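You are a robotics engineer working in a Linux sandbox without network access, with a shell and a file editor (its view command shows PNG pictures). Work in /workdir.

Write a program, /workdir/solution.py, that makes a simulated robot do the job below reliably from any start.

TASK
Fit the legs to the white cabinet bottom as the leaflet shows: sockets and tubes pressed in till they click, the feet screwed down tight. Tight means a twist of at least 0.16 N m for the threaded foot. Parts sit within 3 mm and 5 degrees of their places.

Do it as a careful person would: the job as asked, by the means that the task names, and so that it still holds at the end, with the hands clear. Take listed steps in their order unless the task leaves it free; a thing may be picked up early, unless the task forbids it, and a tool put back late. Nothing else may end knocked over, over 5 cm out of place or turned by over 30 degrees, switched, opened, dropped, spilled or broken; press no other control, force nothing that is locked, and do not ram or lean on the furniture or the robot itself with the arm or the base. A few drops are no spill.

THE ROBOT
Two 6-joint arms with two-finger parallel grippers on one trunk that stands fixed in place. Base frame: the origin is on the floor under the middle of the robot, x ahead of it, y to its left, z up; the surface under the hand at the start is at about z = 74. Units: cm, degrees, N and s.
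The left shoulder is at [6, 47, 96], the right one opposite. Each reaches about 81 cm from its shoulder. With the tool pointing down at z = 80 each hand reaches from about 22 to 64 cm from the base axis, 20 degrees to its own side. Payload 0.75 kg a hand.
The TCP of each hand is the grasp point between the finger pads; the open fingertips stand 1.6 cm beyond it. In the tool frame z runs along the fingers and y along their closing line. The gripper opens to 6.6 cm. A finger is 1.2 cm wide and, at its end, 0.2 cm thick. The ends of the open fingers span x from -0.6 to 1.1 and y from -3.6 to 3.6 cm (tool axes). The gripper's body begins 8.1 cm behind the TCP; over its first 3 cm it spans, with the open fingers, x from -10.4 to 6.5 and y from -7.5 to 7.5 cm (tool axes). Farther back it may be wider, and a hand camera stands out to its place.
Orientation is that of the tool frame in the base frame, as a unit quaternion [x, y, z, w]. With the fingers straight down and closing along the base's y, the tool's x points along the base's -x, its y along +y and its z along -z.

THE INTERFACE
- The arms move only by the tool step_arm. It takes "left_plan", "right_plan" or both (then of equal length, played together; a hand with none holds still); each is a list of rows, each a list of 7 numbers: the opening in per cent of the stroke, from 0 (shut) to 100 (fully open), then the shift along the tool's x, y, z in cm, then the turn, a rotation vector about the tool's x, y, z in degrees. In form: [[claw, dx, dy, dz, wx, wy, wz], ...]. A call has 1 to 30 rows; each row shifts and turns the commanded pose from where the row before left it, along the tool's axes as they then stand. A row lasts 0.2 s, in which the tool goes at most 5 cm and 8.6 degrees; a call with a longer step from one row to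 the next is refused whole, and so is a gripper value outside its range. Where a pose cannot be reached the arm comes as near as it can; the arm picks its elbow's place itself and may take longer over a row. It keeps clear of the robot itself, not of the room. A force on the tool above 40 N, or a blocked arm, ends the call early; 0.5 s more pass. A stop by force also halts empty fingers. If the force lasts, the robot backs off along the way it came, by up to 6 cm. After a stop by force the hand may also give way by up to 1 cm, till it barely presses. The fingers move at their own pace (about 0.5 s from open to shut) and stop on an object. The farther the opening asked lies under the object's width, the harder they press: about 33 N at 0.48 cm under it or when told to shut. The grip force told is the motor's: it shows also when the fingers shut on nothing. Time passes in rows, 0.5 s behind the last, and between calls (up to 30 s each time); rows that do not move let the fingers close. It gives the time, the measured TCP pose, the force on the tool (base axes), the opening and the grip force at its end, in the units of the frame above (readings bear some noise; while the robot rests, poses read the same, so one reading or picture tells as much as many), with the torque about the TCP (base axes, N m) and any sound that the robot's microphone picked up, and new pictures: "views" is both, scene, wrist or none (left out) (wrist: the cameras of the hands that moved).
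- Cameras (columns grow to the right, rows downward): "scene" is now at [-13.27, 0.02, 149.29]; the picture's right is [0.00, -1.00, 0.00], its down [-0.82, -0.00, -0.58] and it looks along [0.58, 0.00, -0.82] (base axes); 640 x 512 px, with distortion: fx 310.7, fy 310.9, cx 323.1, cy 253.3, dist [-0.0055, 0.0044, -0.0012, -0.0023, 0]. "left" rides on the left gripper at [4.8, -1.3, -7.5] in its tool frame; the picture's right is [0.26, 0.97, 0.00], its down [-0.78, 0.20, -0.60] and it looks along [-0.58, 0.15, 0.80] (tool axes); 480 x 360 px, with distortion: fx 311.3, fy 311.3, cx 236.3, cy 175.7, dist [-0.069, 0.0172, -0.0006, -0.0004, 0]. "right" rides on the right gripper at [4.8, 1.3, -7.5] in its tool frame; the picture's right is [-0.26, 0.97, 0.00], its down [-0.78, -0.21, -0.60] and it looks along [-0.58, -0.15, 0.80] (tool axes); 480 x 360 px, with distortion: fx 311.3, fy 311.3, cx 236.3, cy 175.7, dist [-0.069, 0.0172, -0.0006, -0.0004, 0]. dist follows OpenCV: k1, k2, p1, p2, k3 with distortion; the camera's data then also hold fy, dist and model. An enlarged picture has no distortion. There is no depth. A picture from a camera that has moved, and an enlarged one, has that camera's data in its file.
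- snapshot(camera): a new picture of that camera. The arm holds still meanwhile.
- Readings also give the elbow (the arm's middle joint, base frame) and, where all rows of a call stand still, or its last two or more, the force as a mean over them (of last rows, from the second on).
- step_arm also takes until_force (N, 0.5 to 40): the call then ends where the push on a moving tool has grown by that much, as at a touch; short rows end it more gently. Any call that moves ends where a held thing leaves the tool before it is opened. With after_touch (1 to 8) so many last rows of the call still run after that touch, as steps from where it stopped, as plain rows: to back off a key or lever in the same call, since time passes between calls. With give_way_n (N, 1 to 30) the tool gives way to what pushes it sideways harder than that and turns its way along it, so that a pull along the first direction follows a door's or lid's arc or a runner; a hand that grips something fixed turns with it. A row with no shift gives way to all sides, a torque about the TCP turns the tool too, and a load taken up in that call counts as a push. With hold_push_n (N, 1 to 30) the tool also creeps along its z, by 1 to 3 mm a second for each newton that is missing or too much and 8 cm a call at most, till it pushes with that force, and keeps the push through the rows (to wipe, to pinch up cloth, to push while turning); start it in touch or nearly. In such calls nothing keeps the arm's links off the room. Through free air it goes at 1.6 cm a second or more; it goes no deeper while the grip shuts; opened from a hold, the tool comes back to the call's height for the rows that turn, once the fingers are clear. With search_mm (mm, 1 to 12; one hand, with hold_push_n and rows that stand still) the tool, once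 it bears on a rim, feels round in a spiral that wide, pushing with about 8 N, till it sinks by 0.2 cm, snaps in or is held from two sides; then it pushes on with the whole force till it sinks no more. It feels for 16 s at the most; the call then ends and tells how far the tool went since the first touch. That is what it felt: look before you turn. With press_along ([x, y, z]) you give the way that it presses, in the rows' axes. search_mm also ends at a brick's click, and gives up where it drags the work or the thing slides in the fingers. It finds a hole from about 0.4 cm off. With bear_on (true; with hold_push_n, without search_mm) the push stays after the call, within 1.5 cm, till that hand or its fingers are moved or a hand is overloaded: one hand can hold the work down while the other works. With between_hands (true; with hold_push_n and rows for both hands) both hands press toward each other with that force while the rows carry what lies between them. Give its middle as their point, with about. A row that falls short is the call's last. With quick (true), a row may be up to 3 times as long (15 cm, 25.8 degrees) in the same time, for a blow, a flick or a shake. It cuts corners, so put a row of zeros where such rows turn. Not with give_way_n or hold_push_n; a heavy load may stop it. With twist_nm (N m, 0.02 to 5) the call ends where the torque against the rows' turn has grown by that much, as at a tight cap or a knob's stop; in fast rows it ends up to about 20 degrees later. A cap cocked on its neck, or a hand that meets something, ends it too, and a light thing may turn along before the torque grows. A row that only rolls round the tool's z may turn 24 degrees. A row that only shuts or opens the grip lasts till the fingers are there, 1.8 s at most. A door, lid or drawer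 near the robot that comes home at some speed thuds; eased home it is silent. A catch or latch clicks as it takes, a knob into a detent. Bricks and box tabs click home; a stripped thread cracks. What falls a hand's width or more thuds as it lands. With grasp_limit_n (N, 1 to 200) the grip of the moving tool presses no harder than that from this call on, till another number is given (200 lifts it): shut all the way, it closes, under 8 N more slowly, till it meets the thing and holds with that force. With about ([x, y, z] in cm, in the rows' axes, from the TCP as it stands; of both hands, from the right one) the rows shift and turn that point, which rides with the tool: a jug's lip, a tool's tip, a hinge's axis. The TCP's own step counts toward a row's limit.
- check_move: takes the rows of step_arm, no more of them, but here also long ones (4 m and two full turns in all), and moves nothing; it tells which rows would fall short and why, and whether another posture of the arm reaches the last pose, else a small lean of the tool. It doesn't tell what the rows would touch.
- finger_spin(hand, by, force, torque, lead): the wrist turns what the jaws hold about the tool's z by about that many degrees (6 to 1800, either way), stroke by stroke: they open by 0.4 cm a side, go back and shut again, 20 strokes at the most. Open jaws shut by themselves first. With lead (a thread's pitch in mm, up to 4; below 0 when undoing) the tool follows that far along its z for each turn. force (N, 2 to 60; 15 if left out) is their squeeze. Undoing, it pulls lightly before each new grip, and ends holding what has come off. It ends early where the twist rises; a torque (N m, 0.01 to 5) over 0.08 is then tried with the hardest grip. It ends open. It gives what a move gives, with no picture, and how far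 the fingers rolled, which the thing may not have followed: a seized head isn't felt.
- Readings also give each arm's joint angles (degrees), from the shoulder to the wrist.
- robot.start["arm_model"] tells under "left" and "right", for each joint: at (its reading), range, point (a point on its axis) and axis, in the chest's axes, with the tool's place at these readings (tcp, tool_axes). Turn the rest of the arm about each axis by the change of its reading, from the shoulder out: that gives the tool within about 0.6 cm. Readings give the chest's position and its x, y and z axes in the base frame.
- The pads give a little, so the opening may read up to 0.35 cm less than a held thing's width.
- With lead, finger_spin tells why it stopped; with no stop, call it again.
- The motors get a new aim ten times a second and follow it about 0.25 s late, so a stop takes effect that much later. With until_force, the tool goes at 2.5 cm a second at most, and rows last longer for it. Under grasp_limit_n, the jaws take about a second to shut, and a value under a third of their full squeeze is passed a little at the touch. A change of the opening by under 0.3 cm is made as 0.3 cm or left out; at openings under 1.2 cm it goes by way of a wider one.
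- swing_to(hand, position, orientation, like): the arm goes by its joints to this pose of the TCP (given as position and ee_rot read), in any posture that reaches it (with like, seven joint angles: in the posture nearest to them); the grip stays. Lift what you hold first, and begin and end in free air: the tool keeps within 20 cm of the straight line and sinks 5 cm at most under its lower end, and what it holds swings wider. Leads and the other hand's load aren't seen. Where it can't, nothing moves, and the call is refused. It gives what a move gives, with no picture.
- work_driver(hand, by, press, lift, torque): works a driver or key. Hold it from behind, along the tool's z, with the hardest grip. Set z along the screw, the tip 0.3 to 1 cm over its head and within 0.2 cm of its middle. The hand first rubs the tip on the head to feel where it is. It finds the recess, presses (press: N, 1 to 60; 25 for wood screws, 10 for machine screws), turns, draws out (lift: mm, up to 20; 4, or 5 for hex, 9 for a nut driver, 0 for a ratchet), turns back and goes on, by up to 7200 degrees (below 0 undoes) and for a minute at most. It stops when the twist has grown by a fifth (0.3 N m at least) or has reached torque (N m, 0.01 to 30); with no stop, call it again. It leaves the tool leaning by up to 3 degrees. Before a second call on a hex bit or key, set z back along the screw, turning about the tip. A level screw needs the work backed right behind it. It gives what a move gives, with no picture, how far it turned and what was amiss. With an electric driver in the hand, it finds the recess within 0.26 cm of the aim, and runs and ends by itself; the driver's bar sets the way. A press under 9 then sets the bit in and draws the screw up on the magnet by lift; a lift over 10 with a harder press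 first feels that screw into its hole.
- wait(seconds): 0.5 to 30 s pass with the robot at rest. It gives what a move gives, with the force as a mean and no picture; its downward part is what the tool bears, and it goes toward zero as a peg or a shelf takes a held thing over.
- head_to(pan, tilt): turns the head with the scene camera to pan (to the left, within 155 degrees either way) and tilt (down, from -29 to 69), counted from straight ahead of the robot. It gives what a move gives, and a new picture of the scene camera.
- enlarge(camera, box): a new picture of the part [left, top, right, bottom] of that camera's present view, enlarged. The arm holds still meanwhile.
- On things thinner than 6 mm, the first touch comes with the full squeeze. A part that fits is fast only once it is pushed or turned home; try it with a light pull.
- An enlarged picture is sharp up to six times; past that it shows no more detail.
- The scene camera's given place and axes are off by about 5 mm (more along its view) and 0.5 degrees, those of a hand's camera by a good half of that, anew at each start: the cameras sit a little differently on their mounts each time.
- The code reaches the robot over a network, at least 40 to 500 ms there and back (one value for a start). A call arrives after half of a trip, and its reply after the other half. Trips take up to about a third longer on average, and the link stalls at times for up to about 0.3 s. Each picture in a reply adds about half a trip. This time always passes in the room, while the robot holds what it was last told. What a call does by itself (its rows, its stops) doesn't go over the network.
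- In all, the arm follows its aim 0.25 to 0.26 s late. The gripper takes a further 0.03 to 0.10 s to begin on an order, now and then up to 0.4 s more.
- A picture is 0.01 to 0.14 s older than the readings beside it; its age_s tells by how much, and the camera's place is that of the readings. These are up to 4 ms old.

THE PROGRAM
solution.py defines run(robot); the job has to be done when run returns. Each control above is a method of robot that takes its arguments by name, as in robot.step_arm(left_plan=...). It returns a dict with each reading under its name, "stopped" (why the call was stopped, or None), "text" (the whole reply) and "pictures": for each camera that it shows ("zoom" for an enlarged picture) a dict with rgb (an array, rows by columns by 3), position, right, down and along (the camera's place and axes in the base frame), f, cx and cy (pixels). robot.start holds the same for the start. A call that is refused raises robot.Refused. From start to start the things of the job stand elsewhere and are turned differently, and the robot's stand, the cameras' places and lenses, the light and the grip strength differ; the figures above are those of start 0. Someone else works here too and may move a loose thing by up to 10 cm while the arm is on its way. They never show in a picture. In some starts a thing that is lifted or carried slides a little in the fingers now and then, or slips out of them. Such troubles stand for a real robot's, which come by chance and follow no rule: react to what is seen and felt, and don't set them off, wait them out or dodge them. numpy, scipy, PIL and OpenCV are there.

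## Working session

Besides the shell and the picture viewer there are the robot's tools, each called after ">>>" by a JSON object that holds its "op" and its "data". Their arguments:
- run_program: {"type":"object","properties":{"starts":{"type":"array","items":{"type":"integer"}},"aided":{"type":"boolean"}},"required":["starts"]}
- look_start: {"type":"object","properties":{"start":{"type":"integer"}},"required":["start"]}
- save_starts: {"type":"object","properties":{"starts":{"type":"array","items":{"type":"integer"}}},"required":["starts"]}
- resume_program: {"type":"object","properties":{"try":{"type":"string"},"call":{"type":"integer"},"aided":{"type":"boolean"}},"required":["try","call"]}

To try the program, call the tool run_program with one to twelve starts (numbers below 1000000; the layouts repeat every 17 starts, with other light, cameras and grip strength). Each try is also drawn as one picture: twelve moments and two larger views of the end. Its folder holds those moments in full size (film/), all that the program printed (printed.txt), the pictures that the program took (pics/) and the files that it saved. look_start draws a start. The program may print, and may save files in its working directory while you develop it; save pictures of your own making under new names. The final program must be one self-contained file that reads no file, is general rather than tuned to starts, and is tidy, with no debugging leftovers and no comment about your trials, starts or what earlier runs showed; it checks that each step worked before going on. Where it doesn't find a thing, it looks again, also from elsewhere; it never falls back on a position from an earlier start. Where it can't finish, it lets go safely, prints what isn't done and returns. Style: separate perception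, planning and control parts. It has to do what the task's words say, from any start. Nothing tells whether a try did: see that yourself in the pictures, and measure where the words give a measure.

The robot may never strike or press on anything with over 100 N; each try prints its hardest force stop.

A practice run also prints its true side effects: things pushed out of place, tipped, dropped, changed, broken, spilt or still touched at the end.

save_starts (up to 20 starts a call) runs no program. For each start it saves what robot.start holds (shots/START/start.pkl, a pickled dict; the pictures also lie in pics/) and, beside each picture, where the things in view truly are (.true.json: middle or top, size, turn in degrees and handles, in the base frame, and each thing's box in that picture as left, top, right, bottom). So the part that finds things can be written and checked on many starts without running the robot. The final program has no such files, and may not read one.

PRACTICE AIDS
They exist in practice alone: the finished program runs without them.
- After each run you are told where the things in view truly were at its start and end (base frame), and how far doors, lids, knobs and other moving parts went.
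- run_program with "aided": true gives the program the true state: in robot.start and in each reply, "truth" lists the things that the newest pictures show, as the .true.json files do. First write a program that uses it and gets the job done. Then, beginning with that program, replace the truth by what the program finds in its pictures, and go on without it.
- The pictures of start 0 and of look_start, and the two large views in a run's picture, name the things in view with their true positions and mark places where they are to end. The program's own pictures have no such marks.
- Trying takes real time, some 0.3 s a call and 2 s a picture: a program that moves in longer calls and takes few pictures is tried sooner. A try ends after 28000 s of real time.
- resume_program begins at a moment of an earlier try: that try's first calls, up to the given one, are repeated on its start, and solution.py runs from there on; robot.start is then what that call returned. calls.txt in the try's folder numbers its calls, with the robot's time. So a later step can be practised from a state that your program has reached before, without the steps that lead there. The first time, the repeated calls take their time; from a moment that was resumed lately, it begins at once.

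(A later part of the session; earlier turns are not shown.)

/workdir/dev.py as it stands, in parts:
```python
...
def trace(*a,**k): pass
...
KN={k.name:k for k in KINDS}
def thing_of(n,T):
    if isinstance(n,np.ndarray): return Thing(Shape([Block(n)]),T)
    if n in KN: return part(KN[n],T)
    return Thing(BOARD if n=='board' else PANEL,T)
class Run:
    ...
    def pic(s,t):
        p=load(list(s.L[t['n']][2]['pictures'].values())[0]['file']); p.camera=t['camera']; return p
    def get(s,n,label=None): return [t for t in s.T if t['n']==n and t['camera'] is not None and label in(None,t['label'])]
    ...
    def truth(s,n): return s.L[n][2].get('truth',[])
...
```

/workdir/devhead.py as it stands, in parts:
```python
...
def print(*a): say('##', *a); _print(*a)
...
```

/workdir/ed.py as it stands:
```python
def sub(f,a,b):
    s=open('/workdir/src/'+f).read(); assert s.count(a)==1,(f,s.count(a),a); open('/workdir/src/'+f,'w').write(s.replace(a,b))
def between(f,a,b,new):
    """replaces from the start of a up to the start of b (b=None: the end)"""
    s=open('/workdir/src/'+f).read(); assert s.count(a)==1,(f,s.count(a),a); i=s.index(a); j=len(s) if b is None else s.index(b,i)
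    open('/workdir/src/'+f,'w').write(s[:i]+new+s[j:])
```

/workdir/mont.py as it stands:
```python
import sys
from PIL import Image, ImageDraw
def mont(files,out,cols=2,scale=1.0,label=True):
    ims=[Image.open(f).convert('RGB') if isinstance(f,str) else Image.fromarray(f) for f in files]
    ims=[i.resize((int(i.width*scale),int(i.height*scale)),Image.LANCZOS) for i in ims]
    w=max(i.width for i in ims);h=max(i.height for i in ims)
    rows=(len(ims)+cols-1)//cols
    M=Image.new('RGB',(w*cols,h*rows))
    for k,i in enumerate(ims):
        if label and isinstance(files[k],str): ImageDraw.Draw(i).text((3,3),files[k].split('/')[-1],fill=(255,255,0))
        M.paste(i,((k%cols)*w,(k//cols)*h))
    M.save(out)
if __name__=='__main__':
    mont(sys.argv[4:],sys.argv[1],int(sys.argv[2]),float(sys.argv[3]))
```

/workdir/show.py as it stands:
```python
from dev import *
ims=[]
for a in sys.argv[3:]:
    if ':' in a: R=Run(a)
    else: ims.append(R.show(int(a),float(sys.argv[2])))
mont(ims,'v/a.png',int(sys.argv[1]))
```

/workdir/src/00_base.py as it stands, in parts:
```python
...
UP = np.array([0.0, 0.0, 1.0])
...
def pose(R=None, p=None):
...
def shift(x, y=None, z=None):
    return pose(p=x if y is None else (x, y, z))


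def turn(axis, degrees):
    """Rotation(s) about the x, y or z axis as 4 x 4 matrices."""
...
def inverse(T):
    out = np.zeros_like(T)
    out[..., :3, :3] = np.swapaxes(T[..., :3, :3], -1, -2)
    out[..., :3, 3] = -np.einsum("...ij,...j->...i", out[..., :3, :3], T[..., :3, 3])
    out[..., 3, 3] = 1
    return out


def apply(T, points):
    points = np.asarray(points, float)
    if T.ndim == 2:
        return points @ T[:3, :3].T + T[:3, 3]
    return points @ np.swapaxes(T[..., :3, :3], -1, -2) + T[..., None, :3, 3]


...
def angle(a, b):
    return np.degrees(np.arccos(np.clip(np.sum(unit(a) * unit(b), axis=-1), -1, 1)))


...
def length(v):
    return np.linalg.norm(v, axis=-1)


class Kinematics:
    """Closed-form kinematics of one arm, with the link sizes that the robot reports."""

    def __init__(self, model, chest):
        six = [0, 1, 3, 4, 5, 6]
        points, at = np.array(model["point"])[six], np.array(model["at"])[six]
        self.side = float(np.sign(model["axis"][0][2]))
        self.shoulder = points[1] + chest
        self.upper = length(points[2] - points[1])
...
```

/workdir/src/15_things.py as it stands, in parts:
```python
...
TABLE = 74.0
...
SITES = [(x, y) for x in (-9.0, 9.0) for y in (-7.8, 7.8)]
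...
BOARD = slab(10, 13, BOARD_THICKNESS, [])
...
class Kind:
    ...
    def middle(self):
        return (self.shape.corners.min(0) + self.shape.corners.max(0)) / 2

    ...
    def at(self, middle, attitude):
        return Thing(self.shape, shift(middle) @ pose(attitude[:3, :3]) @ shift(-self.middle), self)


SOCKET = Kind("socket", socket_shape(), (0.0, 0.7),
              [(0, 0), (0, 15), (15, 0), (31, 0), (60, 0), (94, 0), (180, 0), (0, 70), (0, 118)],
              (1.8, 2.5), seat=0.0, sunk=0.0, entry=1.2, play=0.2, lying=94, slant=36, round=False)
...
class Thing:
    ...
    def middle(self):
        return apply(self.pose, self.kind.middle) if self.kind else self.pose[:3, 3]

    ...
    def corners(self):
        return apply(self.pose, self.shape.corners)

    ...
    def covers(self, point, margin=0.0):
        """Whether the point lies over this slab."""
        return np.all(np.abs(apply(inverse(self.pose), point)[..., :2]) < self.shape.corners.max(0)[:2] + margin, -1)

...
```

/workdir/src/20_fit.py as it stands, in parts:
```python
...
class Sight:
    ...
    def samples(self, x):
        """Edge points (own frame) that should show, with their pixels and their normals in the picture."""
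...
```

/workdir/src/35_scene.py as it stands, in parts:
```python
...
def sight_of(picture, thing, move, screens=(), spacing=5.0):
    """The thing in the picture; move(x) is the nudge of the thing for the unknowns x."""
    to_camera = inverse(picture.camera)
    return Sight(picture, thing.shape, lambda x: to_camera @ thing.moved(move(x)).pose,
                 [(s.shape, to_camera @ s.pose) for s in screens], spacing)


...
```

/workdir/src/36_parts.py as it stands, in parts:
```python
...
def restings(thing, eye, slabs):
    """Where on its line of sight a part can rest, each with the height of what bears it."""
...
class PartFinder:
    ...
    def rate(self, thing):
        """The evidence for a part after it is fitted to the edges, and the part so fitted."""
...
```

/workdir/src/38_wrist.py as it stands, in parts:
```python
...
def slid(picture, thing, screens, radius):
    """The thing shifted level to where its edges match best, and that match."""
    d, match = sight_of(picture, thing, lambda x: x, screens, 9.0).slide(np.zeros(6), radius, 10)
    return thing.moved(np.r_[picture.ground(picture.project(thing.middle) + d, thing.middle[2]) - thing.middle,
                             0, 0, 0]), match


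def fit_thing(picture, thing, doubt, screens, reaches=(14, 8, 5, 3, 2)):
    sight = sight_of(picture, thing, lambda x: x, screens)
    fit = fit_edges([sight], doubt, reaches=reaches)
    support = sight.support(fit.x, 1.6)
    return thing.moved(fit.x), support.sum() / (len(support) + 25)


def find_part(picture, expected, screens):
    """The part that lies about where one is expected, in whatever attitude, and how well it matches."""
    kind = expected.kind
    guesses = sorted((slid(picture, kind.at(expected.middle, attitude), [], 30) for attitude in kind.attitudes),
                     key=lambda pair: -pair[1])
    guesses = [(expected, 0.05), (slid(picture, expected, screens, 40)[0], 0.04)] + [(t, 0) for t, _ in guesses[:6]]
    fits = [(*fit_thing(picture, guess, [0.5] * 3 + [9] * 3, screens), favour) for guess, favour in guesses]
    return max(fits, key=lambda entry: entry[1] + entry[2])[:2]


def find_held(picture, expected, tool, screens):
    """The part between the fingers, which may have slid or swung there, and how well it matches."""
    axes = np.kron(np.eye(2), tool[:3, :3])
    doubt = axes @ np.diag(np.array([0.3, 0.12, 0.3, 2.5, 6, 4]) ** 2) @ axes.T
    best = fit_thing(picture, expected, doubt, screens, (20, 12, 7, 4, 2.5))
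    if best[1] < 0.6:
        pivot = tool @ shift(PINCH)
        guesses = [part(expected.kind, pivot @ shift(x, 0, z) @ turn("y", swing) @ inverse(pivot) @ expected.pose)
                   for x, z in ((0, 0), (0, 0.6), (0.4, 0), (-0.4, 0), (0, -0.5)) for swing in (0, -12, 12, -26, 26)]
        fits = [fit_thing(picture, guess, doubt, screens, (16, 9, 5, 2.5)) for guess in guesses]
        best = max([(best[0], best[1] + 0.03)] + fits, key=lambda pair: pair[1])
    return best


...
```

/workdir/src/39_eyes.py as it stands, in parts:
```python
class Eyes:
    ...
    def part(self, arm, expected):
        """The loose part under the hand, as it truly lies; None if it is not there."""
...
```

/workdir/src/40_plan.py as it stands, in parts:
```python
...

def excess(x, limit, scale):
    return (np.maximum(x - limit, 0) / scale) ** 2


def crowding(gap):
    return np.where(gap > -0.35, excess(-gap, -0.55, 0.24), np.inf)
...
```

```bash
cd /workdir && python3 show.py 3 1 22:17 627 632 783 22:18 244 509 516 && cat src/20_fit*
```

```text
# ======================================================================================
# Perception: pictures, and shapes fitted to their edges
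# ======================================================================================


EDGE_CONTRAST = 0.03


class Picture:
    """A picture without distortion, and the pose of its camera."""

    def __init__(self, rgb, focal, centre, camera):
        self.rgb = rgb.astype(np.float32)
        self.focal, self.centre, self.camera = np.array(focal, float), np.array(centre, float), camera
        self.size = np.array(rgb.shape[1::-1])
        self._edge_maps = {}

    @classmethod
    def of(cls, raw):
        focal, centre = (raw["f"], raw.get("fy", raw["f"])), (raw["cx"], raw["cy"])
        rgb = np.ascontiguousarray(raw["rgb"], dtype=np.uint8)
        if raw.get("dist") is not None:
            K = np.array([[focal[0], 0, centre[0]], [0, focal[1], centre[1]], [0, 0, 1.0]])
            maps = cv2.initUndistortRectifyMap(K, np.array(raw["dist"], float), None, K, rgb.shape[1::-1], cv2.CV_32F)
            rgb = cv2.remap(rgb, *maps, cv2.INTER_CUBIC, borderMode=cv2.BORDER_REPLICATE)
        axes = np.array([raw["right"], raw["down"], raw["along"]], float).T
        return cls(rgb, focal, centre, pose(Rotation.from_matrix(axes).as_matrix(), raw["position"]))

    @property
    def eye(self):
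        return self.camera[:3, 3]

    def project(self, points):
        """The pixels of points in the room."""
        return self.pixels(apply(inverse(self.camera), points))

    def ground(self, pixels, z):
        """The points at height z that these pixels show."""
        ways = self.rays(pixels) @ self.camera[:3, :3].T
        return self.eye + ways * (z - self.eye[2]) / ways[..., 2:]

    def silhouette(self, things):
        mask = np.zeros(self.rgb.shape[:2], np.uint8)
        for thing in things:
            for solid in thing.shape.solids:
                hull = cv2.convexHull(np.round(8 * self.project(apply(thing.pose, solid.corners()))).astype(np.int32))
                cv2.fillConvexPoly(mask, hull, 1, shift=3)
        return mask.astype(bool)

    def pixels(self, points):
        return points[..., :2] / np.maximum(points[..., 2:], 0.5) * self.focal + self.centre

    def rays(self, pixels):
        flat = (np.asarray(pixels, float) - self.centre) / self.focal
        return np.concatenate([flat, np.ones(flat.shape[:-1] + (1,))], -1)

    def inside(self, pixels, margin=3):
        return np.all((pixels >= margin) & (pixels < self.size - margin), axis=-1)

    def colours(self, pixels):
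        return cv2.remap(self.rgb, pixels.astype(np.float32), None, cv2.INTER_LINEAR,
                         borderMode=cv2.BORDER_REPLICATE)

    def crossings(self, pixels, normals, reach, keep=4):
        """Offsets and strengths (0 to 1) of the clearest edges along each normal."""
        s = np.arange(-np.ceil(reach) - 3, np.ceil(reach) + 3.1, 0.5)
        across = pixels[:, None] + s[:, None] * normals[:, None]
        along = normals[:, None, ::-1] * (1, -1)
        profile = sum(self.colours(across + k * along) for k in (-2, -1, 0, 1, 2)) / 5
        slope = np.sqrt(np.mean((2 * gaussian_filter1d(profile, 1.6, axis=1, order=1)) ** 2, -1))
        contrast = slope / (profile.mean(-1) + 30) / EDGE_CONTRAST
        before, here, after = slope[:, :-2], slope[:, 1:-1], slope[:, 2:]
        peak = (here > before) & (here >= after) & (np.abs(s[1:-1]) <= reach)
        strength = np.where(peak, (contrast ** 2 / (1 + contrast ** 2))[:, 1:-1], 0)
        place = s[1:-1] + (0.25 * (after - before) / np.maximum(2 * here - before - after, 1e-6)).clip(-0.5, 0.5)
        best = np.argsort(-strength, axis=1)[:, :keep]
        return np.take_along_axis(place, best, 1), np.take_along_axis(strength, best, 1)

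    def edge_maps(self, spread):
        """For each of eight directions, how near (on the scale of `spread` pixels) such an edge is."""
        if spread not in self._edge_maps:
            smooth = cv2.GaussianBlur(self.rgb, (0, 0), 1.1)
            gx, gy = (cv2.Sobel(smooth, cv2.CV_32F, a, 1 - a, scale=0.125) for a in (1, 0))
            xx, yy, xy = (gx * gx).mean(-1), (gy * gy).mean(-1), (gx * gy).mean(-1)
            contrast = (xx + yy) / ((smooth.mean(-1) + 30) * EDGE_CONTRAST) ** 2
            direction = np.arctan2(2 * xy, xx - yy) / 2
            disc = cv2.getStructuringElement(cv2.MORPH_ELLIPSE, (2 * (spread // 2) + 1,) * 2)
            maps = [contrast / (1 + contrast) * np.cos(direction - k * np.pi / 8) ** 12 for k in range(8)]
            self._edge_maps[spread] = np.array([cv2.GaussianBlur(cv2.dilate(m.astype(np.float32), disc), (0, 0),
                                                                 spread / 3) for m in maps])
        return self._edge_maps[spread]


def direction_index(vectors, turned=0):
    """Which of a picture's eight edge maps belongs to these normals."""
    return np.round((heading(vectors) + turned) / 22.5).astype(int) % 8


@dataclass
class Sight:
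    """A shape in a picture. `place` gives its pose in the camera's frame for the unknowns of a fit;
    `screens` are other shapes, with their poses in the camera's frame, that may stand in the way."""
    picture: Picture
    shape: Shape
    place: object
    screens: list = field(default_factory=list)
    spacing: float = 5.0

    def samples(self, x):
        """Edge points (own frame) that should show, with their pixels and their normals in the picture."""
        T = self.place(x)
        eye = inverse(T)[:3, 3]
        points, ways = self.shape.edges(eye, self.spacing * length(eye) / self.picture.focal[0])
        seen = apply(T, points)
        keep = (seen[:, 2] > 2) & self.picture.inside(self.picture.pixels(seen))
        for shape, S in self.screens:
            to_screen = inverse(S)
            keep[keep] = ~shape.hides(apply(to_screen, seen[keep]), to_screen[:3, 3], 0.06)
        points, ways = points[keep], ways[keep]
        pixels = self.picture.pixels(apply(T, points))
        along = unit(self.picture.pixels(apply(T, points + 0.01 * ways)) - pixels)
        return points, pixels, along[:, ::-1] * (1, -1)

    def linearise(self, x, reach):
        points, pixels, normals = self.samples(x)
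        if len(points) < 3:
            return np.zeros((0, len(x))), np.zeros((0, 4)), np.zeros((0, 4))
        moved = [self.picture.pixels(apply(self.place(x + 1e-3 * e), points)) for e in np.eye(len(x))]
        slopes = np.sum((np.array(moved) - pixels) * normals, -1).T / 1e-3
        return (slopes,) + self.picture.crossings(pixels, normals, reach)

    def support(self, x, width=1.2):
        """For each edge point that should show, how well the picture bears it out (0 to 1)."""
        _, pixels, normals = self.samples(x)
        if len(pixels) < 3:
            return np.zeros(0)
        places, strengths = self.picture.crossings(pixels, normals, 3 * width)
        return (strengths * np.exp(-0.5 * (places / width) ** 2)).max(1)

    def slide(self, x, radius, spread):
        """The shift in the picture at which the edges match best, and that match (0 to 1)."""
        _, pixels, normals = self.samples(x)
        if len(pixels) < 8:
            return np.zeros(2), 0.0
        pick = slice(None, None, 1 + len(pixels) // 300)
        pixels, normals = pixels[pick], normals[pick]
        maps = self.picture.edge_maps(spread)
        kind = direction_index(normals)
        steps = np.arange(-radius, radius + 1, max(spread // 2, 1))
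        shifts = np.stack(np.meshgrid(steps, steps), -1).reshape(-1, 2)
        at = np.round(pixels + shifts[:, None]).astype(int)
        fits = self.picture.inside(at, 0)
        at = at.clip(0, self.picture.size - 1)
        match = np.where(fits, maps[kind, at[..., 1], at[..., 0]], 0.25).mean(1)
        best = np.argmax(match - 0.03 * (length(shifts) / radius) ** 2)
        return shifts[best].astype(float), float(match[best])


@dataclass
class Fit:
    x: np.ndarray
    information: np.ndarray     # what the edges alone say, as an inverse covariance
    covariance: np.ndarray
    score: float
    count: int


def fit_edges(sights, doubt, start=None, reaches=(10, 5, 3, 2)):
    """The unknowns, expected at zero within `doubt`, that lay the shapes' edges on the pictures' edges."""
    doubt = np.asarray(doubt, float)
    prior = np.diag(doubt ** -2.0) if doubt.ndim == 1 else np.linalg.inv(doubt)
    x = np.zeros(len(prior)) if start is None else np.array(start, float)
    information = 0 * prior
    for reach in reaches:
        slopes, places, strengths = (np.vstack(a) for a in zip(*[s.linearise(x, reach) for s in sights]))
        step = np.zeros(len(x))
        for width in np.geomspace(reach / 2, max(reach / 5, 0.6), 6):
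            share = strengths * np.exp(-0.5 * ((places - (slopes @ step)[:, None]) / width) ** 2)
            share /= (share.sum(1, keepdims=True) + 0.15) * max(2.0, 2 * width) ** 2
            information = slopes.T @ (share.sum(1)[:, None] * slopes)
            step = np.linalg.solve(information + prior, slopes.T @ (share * places).sum(1) - prior @ x)
        x = x + step
    support = np.concatenate([s.support(x) for s in sights])
    return Fit(x, information, np.linalg.inv(information + prior), float(support.sum() / (len(support) + 5)),
               len(support))
```

View /workdir/v/a.png

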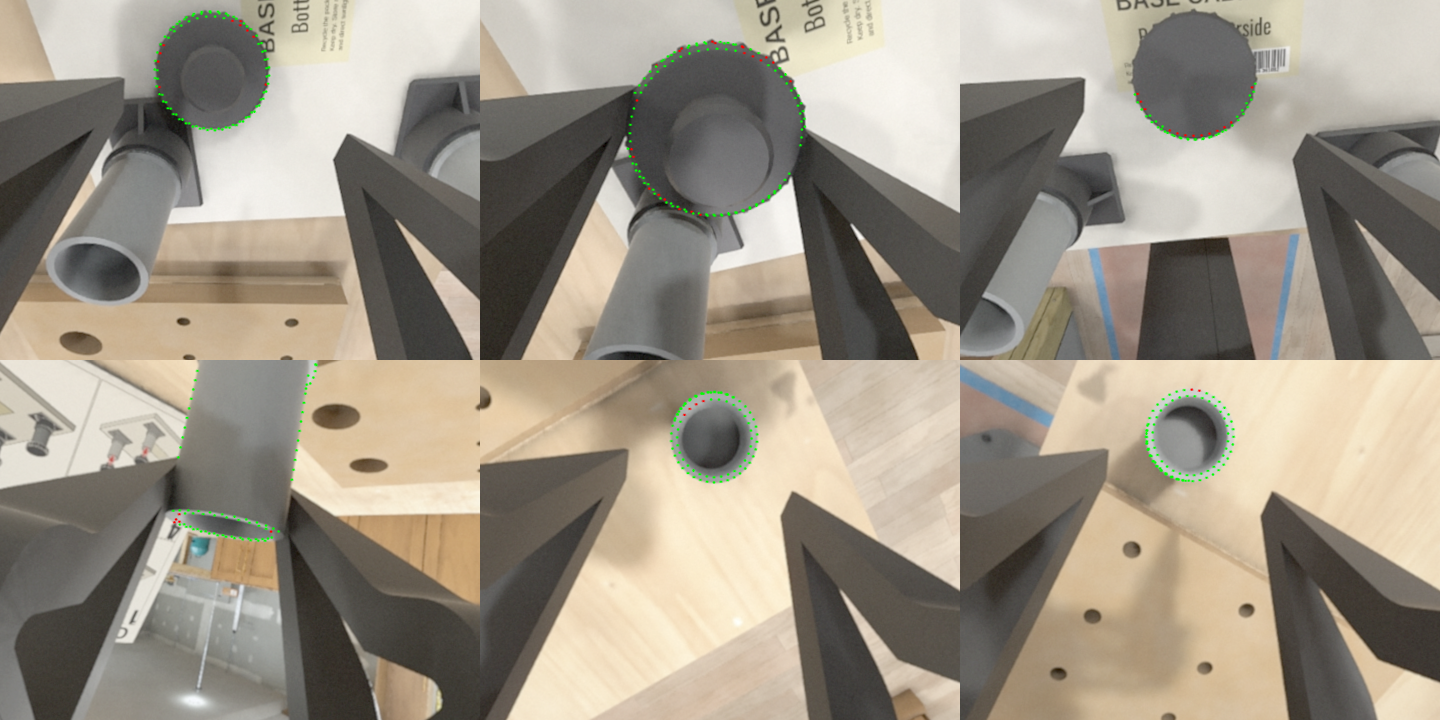

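```bash
cd /workdir && cat src/36_parts* && python3 - <<'E'
from dev import *
R=Run('22:17')
t=R.get(783,'part')[0]
print([(n if isinstance(n,str) else 'finger',T[:3,3]) for n,T in t['screens']])
for t in R.T:
    if t['label']=='survey' and t['n'] in (624,759,780,845): print(t['n'],[(n,T[:3,3],round(angle(T[:3,2],UP)),s) for n,T,s in t['parts']])
print(R.truth(783))
E
```

```text
def ray_doubt(ray, across, along, turning):
    """The covariance of a nudge that is less sure along the line of sight."""
    ray = unit(ray)
    doubt = np.eye(6) * turning ** 2
    doubt[:3, :3] = across ** 2 * np.eye(3) + (along ** 2 - across ** 2) * np.outer(ray, ray)
    return doubt


def lowered(thing, eye, drop):
    """The thing moved along the line of sight till it stands that much lower."""
    ray = thing.middle - eye
    return thing.moved(np.r_[ray * -drop / ray[2], 0, 0, 0])


def restings(thing, eye, slabs):
    """Where on its line of sight a part can rest, each with the height of what bears it."""
    lowest, found = thing.corners[:, 2].min(), []
    for slab_ in slabs:
        top = slab_.middle[2]
        drops = [lowest - top]
        if slab_.shape is BOARD and thing.tilt < 10:
            drops = [thing.pose[2, 3] + thing.kind.sunk - top]
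        found += [t for t in (lowered(thing, eye, drop) for drop in drops) if slab_.covers(t.middle)]
    low = lowered(thing, eye, lowest - TABLE)
    if all(s.distance(apply(low.pose, low.kind.inner)).min() > -0.6 for s in slabs):
        found.append(low)
    return found


class PartFinder:
    """Explains the grey and black patches of an overview, one after another, as parts."""

    SURE, LIKELY = 1.05, 0.58

    def __init__(self, overview, slabs, fixed, table):
        self.view, self.slabs, self.fixed = overview.picture, slabs, list(fixed)
        view, bright = self.view, overview.brightness
        panel = view.silhouette(slabs[:1])
        rows, columns = np.indices(panel.shape)
        self.grey = overview.grey * (table.inside(view.ground(np.stack([columns, rows], -1), TABLE + 1)) > -1)
        self.grey *= ramp(bright, 1.45, 1.25)
        self.grey *= np.where(panel, ramp(bright / np.percentile(bright[panel], 70), 0.85, 0.7), 1)
        self.likeness = {k: self.grey * ramp(bright, k.tones[0] - 0.1, k.tones[0] + 0.05)
                         * ramp(bright, k.tones[1] + 0.1, k.tones[1] - 0.1) for k in KINDS}
        self.taken = view.silhouette(self.fixed)
        self.scores = {}

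    def rate(self, thing):
        """The evidence for a part after it is fitted to the edges, and the part so fitted."""
        view = self.view
        screens = [s for s in self.slabs + self.fixed if length(s.middle - thing.middle) < 24]
        sight = sight_of(view, thing, lambda x: x, screens, 3.0)
        fit = fit_edges([sight], ray_doubt(thing.middle - view.eye, 0.5, 0.05, 8.0), reaches=(6, 4, 3, 2))
        thing, support = thing.moved(fit.x), sight.support(fit.x)
        gain = 2.2 * self.likeness[thing.kind] - 1.2
        for screen in screens:
            to_screen = inverse(screen.pose)
            if screen.shape.hides(apply(to_screen @ thing.pose, thing.kind.inner), apply(to_screen, view.eye)).sum() > 2:
                gain = np.where(view.silhouette([screen]), gain.clip(min=-0.2), gain)
        area = gain[view.silhouette([thing]) & ~self.taken].sum() / PIXELS_A_CM ** 2
        edges = support.sum() / (len(support) + 35)
        return 1.2 * edges + min(area / 60, 0.65, 1.5 * edges) - 0.1 * (thing.tilt > 110), thing

    def guesses(self, seed, count=7):
        """The kinds, attitudes and places near this pixel that match best."""
        view, steps = self.view, np.arange(-39, 40, 3)
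        shifts = np.stack(np.meshgrid(steps, steps), -1).reshape(-1, 2)
        near = tuple((seed + shifts).clip(0, view.size - 1).T[::-1])
        shifts = shifts[self.grey[near] > 0.3]
        middle, ranked = view.ground(seed, TABLE + 2.5), []
        for kind in KINDS:
            if self.likeness[kind][near].sum() < 0.2 * len(shifts):
                continue
            maps = np.concatenate([view.edge_maps(4), (np.where(self.taken, 0.4, self.likeness[kind]))[None]])
            for attitude in kind.attitudes:
                thing = kind.at(middle, attitude)
                inner = apply(thing.pose, kind.inner)
                inner = view.project(inner[inner[:, 2] > thing.pose[2, 3] + kind.sunk] if thing.tilt < 1 else inner)
                _, pixels, normals = sight_of(view, thing, lambda x: x, spacing=6.0).samples(np.zeros(6))
                at = (np.round(np.vstack([pixels, inner])).astype(int) + shifts[:, None]).clip(0, view.size - 1)
                found = maps[np.r_[direction_index(normals), [8] * len(inner)], at[..., 1], at[..., 0]]
                match = found[:, :len(pixels)].sum(1) / (len(pixels) + 12) + found[:, len(pixels):].mean(1)
                ranked.append((match.max() + 0.08 * (thing.tilt < 1), kind, attitude, shifts[np.argmax(match)]))
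        ranked.sort(key=lambda entry: -entry[0])
        best = [e for kind in KINDS for e in [e for e in ranked if e[1] is kind][:count] if e[0] > ranked[0][0] - 0.3]
        return [kind.at(view.ground(seed + d, middle[2]), attitude) for _, kind, attitude, d in best]

    def accept(self, score, thing):
        thing = min(restings(thing, self.view.eye, self.slabs) or [thing], key=lambda t: length(t.middle - thing.middle))
        self.scores[thing] = score
        self.taken |= self.view.silhouette([thing])

    def explain(self, least):
        tried = np.zeros(self.taken.shape, np.uint8)
        while True:
            left = (self.grey > 0.6) & (cv2.dilate(self.taken.astype(np.uint8), np.ones((5, 5))) == 0)
            left = cv2.morphologyEx(left.astype(np.uint8), cv2.MORPH_CLOSE, np.ones((3, 3)))
            depth = cv2.distanceTransform(left, cv2.DIST_L2, 3) * (tried == 0)
            seed = np.array(np.unravel_index(np.argmax(depth), depth.shape))[::-1]
            if depth.max() < 0.85 * PIXELS_A_CM:
                return
            rated = [self.rate(t) for guess in self.guesses(seed) for t in restings(guess, self.view.eye, self.slabs)]
            score, thing = max(rated, key=lambda pair: pair[0], default=(0, None))
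            if score > least:
                self.accept(score, thing)
            cv2.circle(tried, seed.tolist(), int(max(depth.max(), 15 if score > least else 30)), 1, -1)

    def find(self, expected=()):
        """The loose parts, best first. Those that are expected are tried at their places first."""
        for score, thing in map(self.rate, expected):
            if score > self.SURE:
                self.accept(score, thing)
        self.explain(self.SURE)
        self.explain(self.LIKELY)
        return sorted(self.scores, key=lambda thing: -self.scores[thing])
[('finger', array([41.05,  0.72, 84.27])), ('finger', array([41.05,  0.72, 84.27])), ('panel', array([43.94, -0.28, 75.8 ])), ('socket', array([52.4 , -8.66, 75.8 ])), ('socket', array([36.85, -9.84, 75.8 ])), ('socket', array([51.03,  9.29, 75.8 ])), ('socket', array([35.48,  8.11, 75.8 ])), ('foot', array([42.18,  0.36, 77.31]))]
624 [('foot', array([46.6 ,  4.27, 77.41]), 6, np.float64(1.1515075580953917)), ('foot', array([ 42.46, -24.79,  76.7 ]), 0, np.float64(1.0919572554059032)), ('foot', array([ 50.95, -24.45,  76.7 ]), 0, np.float64(1.0420758722810919))]
759 [('foot', array([ 42.46, -24.79,  76.7 ]), 0, np.float64(1.0905375904035401)), ('foot', array([ 50.96, -24.45,  76.7 ]), 0, np.float64(1.0432788796173507))]
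780 [('foot', array([42.17,  0.36, 77.31]), 1, np.float64(1.167445525621787)), ('foot', array([ 42.46, -24.79,  76.7 ]), 0, np.float64(1.092767477174228)), ('foot', array([42.18,  0.36, 77.31]), 0, np.float64(0.686475643150698))]
845 [('foot', array([44.09,  8.01, 77.3 ]), 0, np.float64(1.1260032486421132)), ('foot', array([ 42.46, -24.79,  76.7 ]), 0, np.float64(1.0870348974111952)), ('foot', array([59.25,  9.74, 75.81]), 19, np.float64(0.6515628731583342))]
[{'name': 'drilled cabinet bottom', 'centre': [43.5, -0.4, 74.9], 'size': [28.0, 24.0, 1.8], 'yaw': -86.0, 'tilt': 0, 'foot_top_z': [74.0, 75.8]}, {'name': 'leg socket', 'centre': [51.9, -8.8, 76.6], 'size': [7.0, 4.6, 3.9], 'yaw': 94.0, 'tilt': 0, 'foot_top_z': [74.6, 78.5]}, {'name': 'leg socket', 'centre': [35.1, 8.1, 76.6], 'size': [7.0, 4.6, 3.9], 'yaw': -86.0, 'tilt': 0, 'foot_top_z': [74.6, 78.5]}, {'name': 'leg socket', 'centre': [50.7, 9.2, 76.6], 'size': [7.0, 4.6, 3.9], 'yaw': 94.0, 'tilt': 0, 'foot_top_z': [74.6, 78.5]}, {'name': 'leg socket', 'centre': [36.4, -9.9, 76.6], 'size': [7.0, 4.6, 3.9], 'yaw': -86.0, 'tilt': 0, 'foot_top_z': [74.6, 78.5]}, {'name': 'leg tube', 'centre': [50.7, 9.2, 80.3], 'size': [3.8, 3.8, 8.0], 'yaw': -115.0, 'tilt': 0, 'foot_top_z': [76.3, 84.3]}, {'name': 'leg tube', 'centre': [51.9, -8.8, 80.3], 'size': [3.8, 3.8, 8.0], 'yaw': -39.0, 'tilt': 0, 'foot_top_z': [76.3, 84.3]}, {'name': 'leg tube', 'centre': [36.4, -9.9, 80.3], 'size': [3.8, 3.8, 8.0], 'yaw': -132.0, 'tilt': 0, 'foot_top_z': [76.3, 84.3]}, {'name': 'leg tube', 'centre': [35.1, 8.1, 80.3], 'size': [3.8, 3.8, 8.0], 'yaw': -116.0, 'tilt': 0, 'foot_top_z': [76.3, 84.3]}, {'name': 'threaded foot', 'centre': [41.7, 0.3, 77.3], 'size': [4.9, 4.9, 3.0], 'yaw': 18.0, 'tilt': 0, 'foot_top_z': [75.8, 78.8]}, {'name': 'threaded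 foot', 'centre': [51.9, -8.8, 84.3], 'size': [4.9, 4.9, 3.0], 'yaw': -25.0, 'tilt': 0, 'foot_top_z': [82.7, 85.8]}, {'name': 'threaded foot', 'centre': [41.9, -24.8, 76.6], 'size': [4.9, 4.9, 3.0], 'yaw': -88.0, 'tilt': 0, 'foot_top_z': [75.1, 78.2]}, {'name': 'threaded foot', 'centre': [49.6, 9.2, 85.8], 'size': [4.9, 4.9, 3.0], 'yaw': 143.0, 'tilt': 180, 'foot_top_z': [84.3, 87.4]}, {'name': 'foot board', 'centre': [51.1, -29.6, 75.3], 'size': [20.0, 26.0, 2.7], 'yaw': -88.0, 'tilt': 0, 'foot_top_z': [74.0, 76.7]}, {'name': 'socket board', 'centre': [51.0, 31.0, 75.3], 'size': [20.0, 26.0, 2.7], 'yaw': -90.0, 'tilt': 0, 'foot_top_z': [74.0, 76.7]}, {'name': 'leaflet', 'centre': [80.4, 13.5, 87.3], 'size': [42.0, 19.3, 26.5], 'yaw': -103.0, 'tilt': 0, 'foot_top_z': [74.0, 100.5]}]
```

```bash
cd /workdir && cp -r src old/src3 && cat ed.py && grep -n "def sight_of" -A8 src/*.py | head -20; ls runs | tail -20
cat > t3.py <<'E'
# regression of find_part on wrist looks with truth
from dev import *
import multiprocessing as mp
NAMES={'socket':'leg socket','tube':'leg tube','foot':'threaded foot'}
def one(d):
    R=Run(d); out=[]
    for t in R.T:
        if t['label']!='part': continue
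        kind=KN[t['kind']]; exp=part(kind,t['expected'])
        tr=[x for x in R.truth(t['n']) if x['name']==NAMES[kind.name]]
        if not tr: continue
        tr=min(tr,key=lambda x:length(exp.middle-x['centre']))
        scr=[thing_of(*b) for b in t['screens']]; scr=[s for s in scr if not(s.kind and length(s.middle-exp.middle)<2)]
        old=thing_of(*t['things'][0]); t0=time.time()
        seen,score=find_part(R.pic(t),exp,scr)
        bad=abs(seen.tilt-tr['tilt'])>9 or abs(seen.middle[2]-tr['centre'][2])>.45
        badold=abs(old.tilt-tr['tilt'])>9 or abs(old.middle[2]-tr['centre'][2])>.45
        out.append((bad,badold,f"{d[5:]} {t['n']} {kind.name} true {tr['centre']} {tr['tilt']} | exp {exp.tilt:.0f} | old {old.middle-tr['centre']} {old.tilt:.0f} | new {seen.middle-tr['centre']} {seen.tilt:.0f} s {score:.2f} flip {angle(seen.pose[:3,2],old.pose[:3,2]):.0f} t {time.time()-t0:.1f}",angle(seen.pose[:3,2],old.pose[:3,2])>20))
    return out
ds=[d for p in sys.argv[1:] for d in sorted(glob.glob(f'runs/0{p}_*')) if os.path.exists(d+'/trace.pkl')]
with mp.Pool(2) as P: res=sum(P.map(one,ds,1),[])
for b,bo,s,f in res:
    if b or bo or f: print('BAD' if b else 'ok ',s)
print(len(res),'bad',sum(r[0] for r in res),'old bad',sum(r[1] for r in res))
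E
python3 - <<'E'
from dev import *
for d in sorted(glob.glob('runs/022_*')):
    R=Run(d)
    for t in R.T:
        if t['label']=='held':
            ps=R.get(t['n'],'panel')
            if not ps: continue
            held=thing_of(*t['things'][0]); P=thing_of(*ps[0]['things'][0])
            site=min((apply(P.pose,(*s,0)) for s in SITES),key=lambda p:length((p-held.pose[:3,3])[:2]))
            if length((site-held.pose[:3,3])[:2])>1 and t['n']!=244: continue
            c=apply(inverse(t['camera']),site)
            th=[thing_of(*a) for a in ps[0]['things']]; p=R.pic(t)
            n=[len(sight_of(p,a,lambda x:x,[thing_of(*b) for b in ps[0]['screens']]+[b for b in th[1:] if b is not a],5).samples(np.zeros(6))[0]) for a in th]
            print(d[-2:],t['n'],held.kind.name[0],np.round(c[:2]/c[2],2),n[0],sum(n[1:]),end=' | ')
E
```

```text
def sub(f,a,b):
    s=open('/workdir/src/'+f).read(); assert s.count(a)==1,(f,s.count(a),a); open('/workdir/src/'+f,'w').write(s.replace(a,b))
def between(f,a,b,new):
    """replaces from the start of a up to the start of b (b=None: the end)"""
    s=open('/workdir/src/'+f).read(); assert s.count(a)==1,(f,s.count(a),a); i=s.index(a); j=len(s) if b is None else s.index(b,i)
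    open('/workdir/src/'+f,'w').write(s[:i]+new+s[j:])
src/35_scene.py:28:def sight_of(picture, thing, move, screens=(), spacing=5.0):
src/35_scene.py-29-    """The thing in the picture; move(x) is the nudge of the thing for the unknowns x."""
src/35_scene.py-30-    to_camera = inverse(picture.camera)
src/35_scene.py-31-    return Sight(picture, thing.shape, lambda x: to_camera @ thing.moved(move(x)).pose,
src/35_scene.py-32-                 [(s.shape, to_camera @ s.pose) for s in screens], spacing)
src/35_scene.py-33-
src/35_scene.py-34-
src/35_scene.py-35-def level(x):
src/35_scene.py-36-    """The nudge of a thing that slides on the table by x, y and a turn."""
018_start41
018_start42
019_start43
019_start44
019_start45
019_start46
019_start47
019_start48
019_start49
019_start50
020_start0
020_start1
020_start3
020_start6
021_start0
021_start3
022_start17
022_start18
022_start19
022_start20
17 81 s [-0.   -0.31] 21 0 | 17 137 s [-0.04 -0.36] 23 0 | 17 176 s [-0.01 -0.27] 2 0 | 17 199 s [ 0.   -0.29] 89 152 | 17 232 s [-0.02 -0.19] 37 0 | 17 263 t [-0.05 -0.58] 22 96 | 17 265 t [-0.05 -0.52] 19 123 | 17 300 t [-0.   -0.41] 22 164 | 17 340 t [-0.05 -0.23] 57 223 | 17 394 t [0.07 0.01] 0 115 | 17 434 f [-0.03 -0.56] 15 99 | 17 436 f [-0.04 -0.54] 15 99 | 17 580 f [-0.04 -0.33] 16 135 | 17 637 f [-0.03 -0.31] 11 194 | 17 793 f [-0.05 -0.57] 41 285 | 17 795 f [-0.11 -0.56] 41 254 | 17 807 f [-0.21 -0.56] 36 260 | 17 819 f [-0.29 -0.57] 34 223 | 17 860 f [-0.1  -0.35] 102 516 | 18 69 s [-0.02 -0.28] 22 0 | 18 103 s [-0.02 -0.28] 39 0 | 18 155 s [ 0.01 -0.29] 89 164 | 18 185 s [-0.01 -0.39] 35 33 | 18 187 s [ 0.02 -0.4 ] 34 20 | 18 244 t [ 0.26 -1.61] 0 0 | 18 306 t [-0.02 -0.41] 25 125 | 18 314 t [-0.02 -0.43] 23 130 | 18 368 t [ 0.02 -0.42] 13 175 | 18 374 t [ 0.03 -0.45]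 13 190 | 18 429 t [ 0.11 -0.01] 0 126 | 18 539 t [ 0.06 -0.66] 56 146 | 18 541 t [ 0.03 -0.62] 61 162 | 18 575 f [ 0.13 -0.22] 77 206 | 18 647 f [ 0.02 -0.48] 35 206 | 18 718 f [-0.   -0.56] 21 218 | 18 807 f [ 0.01 -0.39] 91 236 | 18 815 f [ 0.01 -0.41] 90 261 | 19 69 s [ 0.01 -0.27] 23 0 | 19 104 s [ 0.02 -0.34] 39 0 | 19 110 s [ 0.01 -0.36] 40 0 | 19 116 s [ 0.02 -0.34] 40 0 | 19 149 s [ 0.01 -0.28] 75 108 | 19 155 s [ 0.01 -0.29] 71 105 | 19 187 s [ 0.01 -0.32] 48 0 | 19 220 t [ 0.01 -0.48] 51 127 | 19 253 t [-0.01 -0.5 ] 113 205 | 19 304 t [-0.09  0.02] 0 90 | 19 310 t [-0.12  0.03] 2 111 | 19 398 t [-0.03 -0.29] 16 213 | 19 453 f [ 0.06 -0.53] 36 120 | 19 537 f [-0.07 -0.62] 53 380 | 19 630 f [ 0.03 -0.54] 17 166 | 19 738 f [-0.04 -0.25] 34 104 | 20 69 s [ 0.02 -0.31] 69 0 | 20 102 s [ 0.08 -0.44] 37 0 | 20 104 s [ 0.06 -0.4 ] 38 0 | 20 139 s [ 0.06 -0.37] 129 0 | 20 193 s [ 0.01 -0.29] 80 142 | 20 225 t [-0.01 -0.36] 137 277 | 20 258 t [ 0.02 -0.41] 24 114 | 20 328 t [-0.01 -0.35] 19 119 | 20 410 t [ 0.02 -0.44] 30 131 | 20 444 f [ 0.01 -0.25] 73 306 | 20 450 f [ 0.02 -0.24] 72 295 | 20 552 f [-0.03 -0.21] 39 27 | 20 624 f [ 0.02 -0.44] 17 190 | 20 715 f [ 0.09 -0.01] 6 57 | 
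```

```bash
cd /workdir && python3 - <<'E'
from ed import *
between('38_wrist.py','def find_part(','def find_held(','''def evidence(picture, thing, screens):
    """How much edge in the picture the thing accounts for, less what it claims in vain. Edges that coincide
    count once."""
    sight = sight_of(picture, thing, lambda x: x, screens)
    pixels, support = sight.samples(np.zeros(6))[1], sight.support(np.zeros(6), 1.6)
    crowd = np.exp(-0.5 * (length(pixels[:, None] - pixels) / 3) ** 2).sum(1)
    return float(np.sum((support - 0.3) / crowd)) if len(support) else 0.0


def buried(thing, slabs):
    """How deep a part would reach into the table or a slab, other than by standing in a hole."""
    lowest = thing.corners[:, 2].min()
    depths = [0.0, TABLE - lowest]
    for slab_ in slabs:
        if slab_.covers(thing.middle, -1.5):
            in_hole = thing.tilt < 15 and (slab_.shape is BOARD or thing.kind is SOCKET)
            depths.append(slab_.middle[2] - (thing.pose[2, 3] + thing.kind.sunk if in_hole else lowest))
    return max(depths)


def find_part(picture, expected, screens, slabs):
    """The part that lies about where one is expected, in whatever attitude, and how well it matches."""
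    kind = expected.kind

    def fitted(guess):
        return fit_thing(picture, guess, [0.5] * 3 + [9] * 3, screens)

    def merit(fit):
        thing, score = fit
        favour = 1.15 if angle(thing.pose[:3, 2], expected.pose[:3, 2]) < 20 else 1.0
        return evidence(picture, thing, screens) * score * favour / (1 + excess(buried(thing, slabs), 0.4, 0.7))

    guesses = sorted((slid(picture, kind.at(expected.middle, attitude), [], 30) for attitude in kind.attitudes),
                     key=lambda pair: -pair[1])
    guesses = [expected, slid(picture, expected, screens, 40)[0]] + [guess for guess, _ in guesses[:6]]
    best = max(map(fitted, guesses), key=merit)
    waist = shift(0, 0, (kind.shape.solids[0].low + kind.shape.solids[0].high) / 2)
    return max(best, fitted(part(kind, best[0].pose @ waist @ turn("x", 180) @ inverse(waist))), key=merit)


''')
sub('40_plan.py','''def excess(x, limit, scale):
    return (np.maximum(x - limit, 0) / scale) ** 2


''','')
sub('00_base.py','''class Kinematics:''','''def excess(x, limit, scale):
    return (np.maximum(x - limit, 0) / scale) ** 2


class Kinematics:''')
sub('36_parts.py','''            rated = [self.rate(t) for guess in self.guesses(seed) for t in restings(guess, self.view.eye, self.slabs)]
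''','''            rated = [self.rate(t) for guess in self.guesses(seed) for t in restings(guess, self.view.eye, self.slabs)]
            rated = [pair for pair in rated if all(length(pair[1].middle - t.middle) > 2.5 for t in self.scores)]
''')
E
sed -i 's/seen,score=find_part(R.pic(t),exp,scr)/seen,score=find_part(R.pic(t),exp,scr,[s for s in scr if s.shape in (PANEL,BOARD)])/' t3.py
time python3 t3.py 20 21 22; python3 show.py 2 2 22:18 516 530 22:17 608 619
```

```text
BAD 020_start0 370 tube true [39.7, 9.5, 79.8] 0 | exp 0 | old [ 0.31  0.46 -0.59] 5 | new [ 0.31  0.46 -0.59] 5 s 0.54 flip 0 t 0.4
BAD 020_start0 467 foot true [39.8, -0.2, 77.3] 0 | exp 3 | old [0.23 0.47 0.65] 5 | new [0.21 0.21 0.35] 17 s 0.65 flip 13 t 0.4
ok  020_start0 533 foot true [39.7, -0.4, 77.6] 52 | exp 36 | old [-0.13  0.47  0.46] 46 | new [0.14 0.59 0.13] 48 s 0.67 flip 5 t 0.4
ok  020_start0 632 foot true [55.4, -42.3, 75.5] 0 | exp 2 | old [0.27 0.34 0.48] 7 | new [0.36 0.46 0.04] 7 s 0.60 flip 0 t 0.3
ok  020_start0 697 foot true [39.6, -10.2, 77.3] 0 | exp 2 | old [0.21 0.5  0.48] 7 | new [0.38 0.46 0.05] 8 s 0.66 flip 2 t 0.5
BAD 020_start1 574 foot true [56.5, -49.0, 75.5] 0 | exp 2 | old [-0.26 -0.13  0.51] 5 | new [-0.41 -0.18  0.4 ] 15 s 0.65 flip 10 t 0.3
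BAD 020_start1 642 foot true [36.3, -1.6, 77.3] 0 | exp 2 | old [-0.15  0.05  0.5 ] 10 | new [-0.08 -0.1   0.06] 10 s 0.65 flip 1 t 0.4
ok  020_start1 708 foot true [36.0, 0.0, 77.3] 0 | exp 2 | old [-0.03  0.12  0.55] 7 | new [ 0.02 -0.02  0.14] 8 s 0.67 flip 0 t 0.4
ok  020_start6 562 foot true [43.0, -48.6, 75.5] 0 | exp 2 | old [0.5  0.37 0.52] 1 | new [0.44 0.42 0.09] 1 s 0.61 flip 0 t 0.4
ok  020_start6 630 foot true [54.1, -12.5, 77.6] 51 | exp 51 | old [-0.2   0.83  0.48] 48 | new [0.   0.75 0.16] 44 s 0.61 flip 4 t 0.4
ok  020_start6 671 foot true [55.5, -41.1, 76.6] 0 | exp 2 | old [0.36 0.56 0.51] 0 | new [0.34 0.53 0.05] 1 s 0.66 flip 1 t 0.4
ok  022_start17 322 tube true [59.5, 26.5, 78.9] 0 | exp 0 | old [0.34 0.18 0.  ] 179 | new [ 0.2   0.23 -0.07] 1 s 0.65 flip 178 t 0.3
ok  022_start17 627 foot true [47.2, 4.1, 77.6] 173 | exp 6 | old [ 0.46  0.22 -1.34] 6 | new [ 0.34  0.15 -0.21] 170 s 0.63 flip 173 t 0.4
ok  022_start17 783 foot true [41.7, 0.3, 77.3] 0 | exp 1 | old [0.   0.05 0.03] 22 | new [0.4  0.06 0.13] 2 s 0.64 flip 24 t 0.5
ok  022_start18 509 tube true [32.3, 42.2, 78.0] 0 | exp 0 | old [-0.18 -0.14 -0.01] 175 | new [ 0.16 -0.14 -0.11] 1 s 0.63 flip 175 t 0.3
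ok  022_start18 516 tube true [32.3, 42.2, 78.0] 0 | exp 0 | old [ 0.22 -0.21 -0.02] 178 | new [ 0.04 -0.24 -0.09] 2 s 0.60 flip 177 t 0.3
BAD 022_start18 523 tube true [32.3, 42.2, 78.0] 0 | exp 0 | old [ 0.07 -0.06 -0.04] 179 | new [ 0.07 -0.06 -0.04] 179 s 0.67 flip 0 t 0.3
BAD 022_start18 562 foot true [56.5, -49.0, 75.5] 0 | exp 0 | old [-0.13 -0.1   0.36] 16 | new [-0.13 -0.16  0.36] 15 s 0.64 flip 3 t 0.3
BAD 022_start18 637 foot true [45.5, -30.9, 76.6] 0 | exp 8 | old [ 0.12 -0.19  0.07] 13 | new [ 0.12 -0.19  0.07] 13 s 0.61 flip 0 t 0.3
BAD 022_start20 515 foot true [33.0, -40.0, 75.8] 51 | exp 52 | old [ 0.3   0.39 -0.03] 43 | new [ 0.28  0.38 -0.01] 40 s 0.62 flip 4 t 0.3
BAD 022_start20 615 foot true [47.0, -21.9, 76.6] 0 | exp 1 | old [0.21 0.53 0.19] 5 | new [0.16 0.38 0.13] 14 s 0.64 flip 9 t 0.4
BAD 022_start20 702 foot true [41.5, -14.0, 75.8] 52 | exp 52 | old [ 0.2   0.47 -0.04] 41 | new [ 0.2   0.47 -0.04] 41 s 0.63 flip 0 t 0.4
146 bad 10 old bad 20
real	0m40.606s
user	1m12.313s
sys	0m1.072s
```

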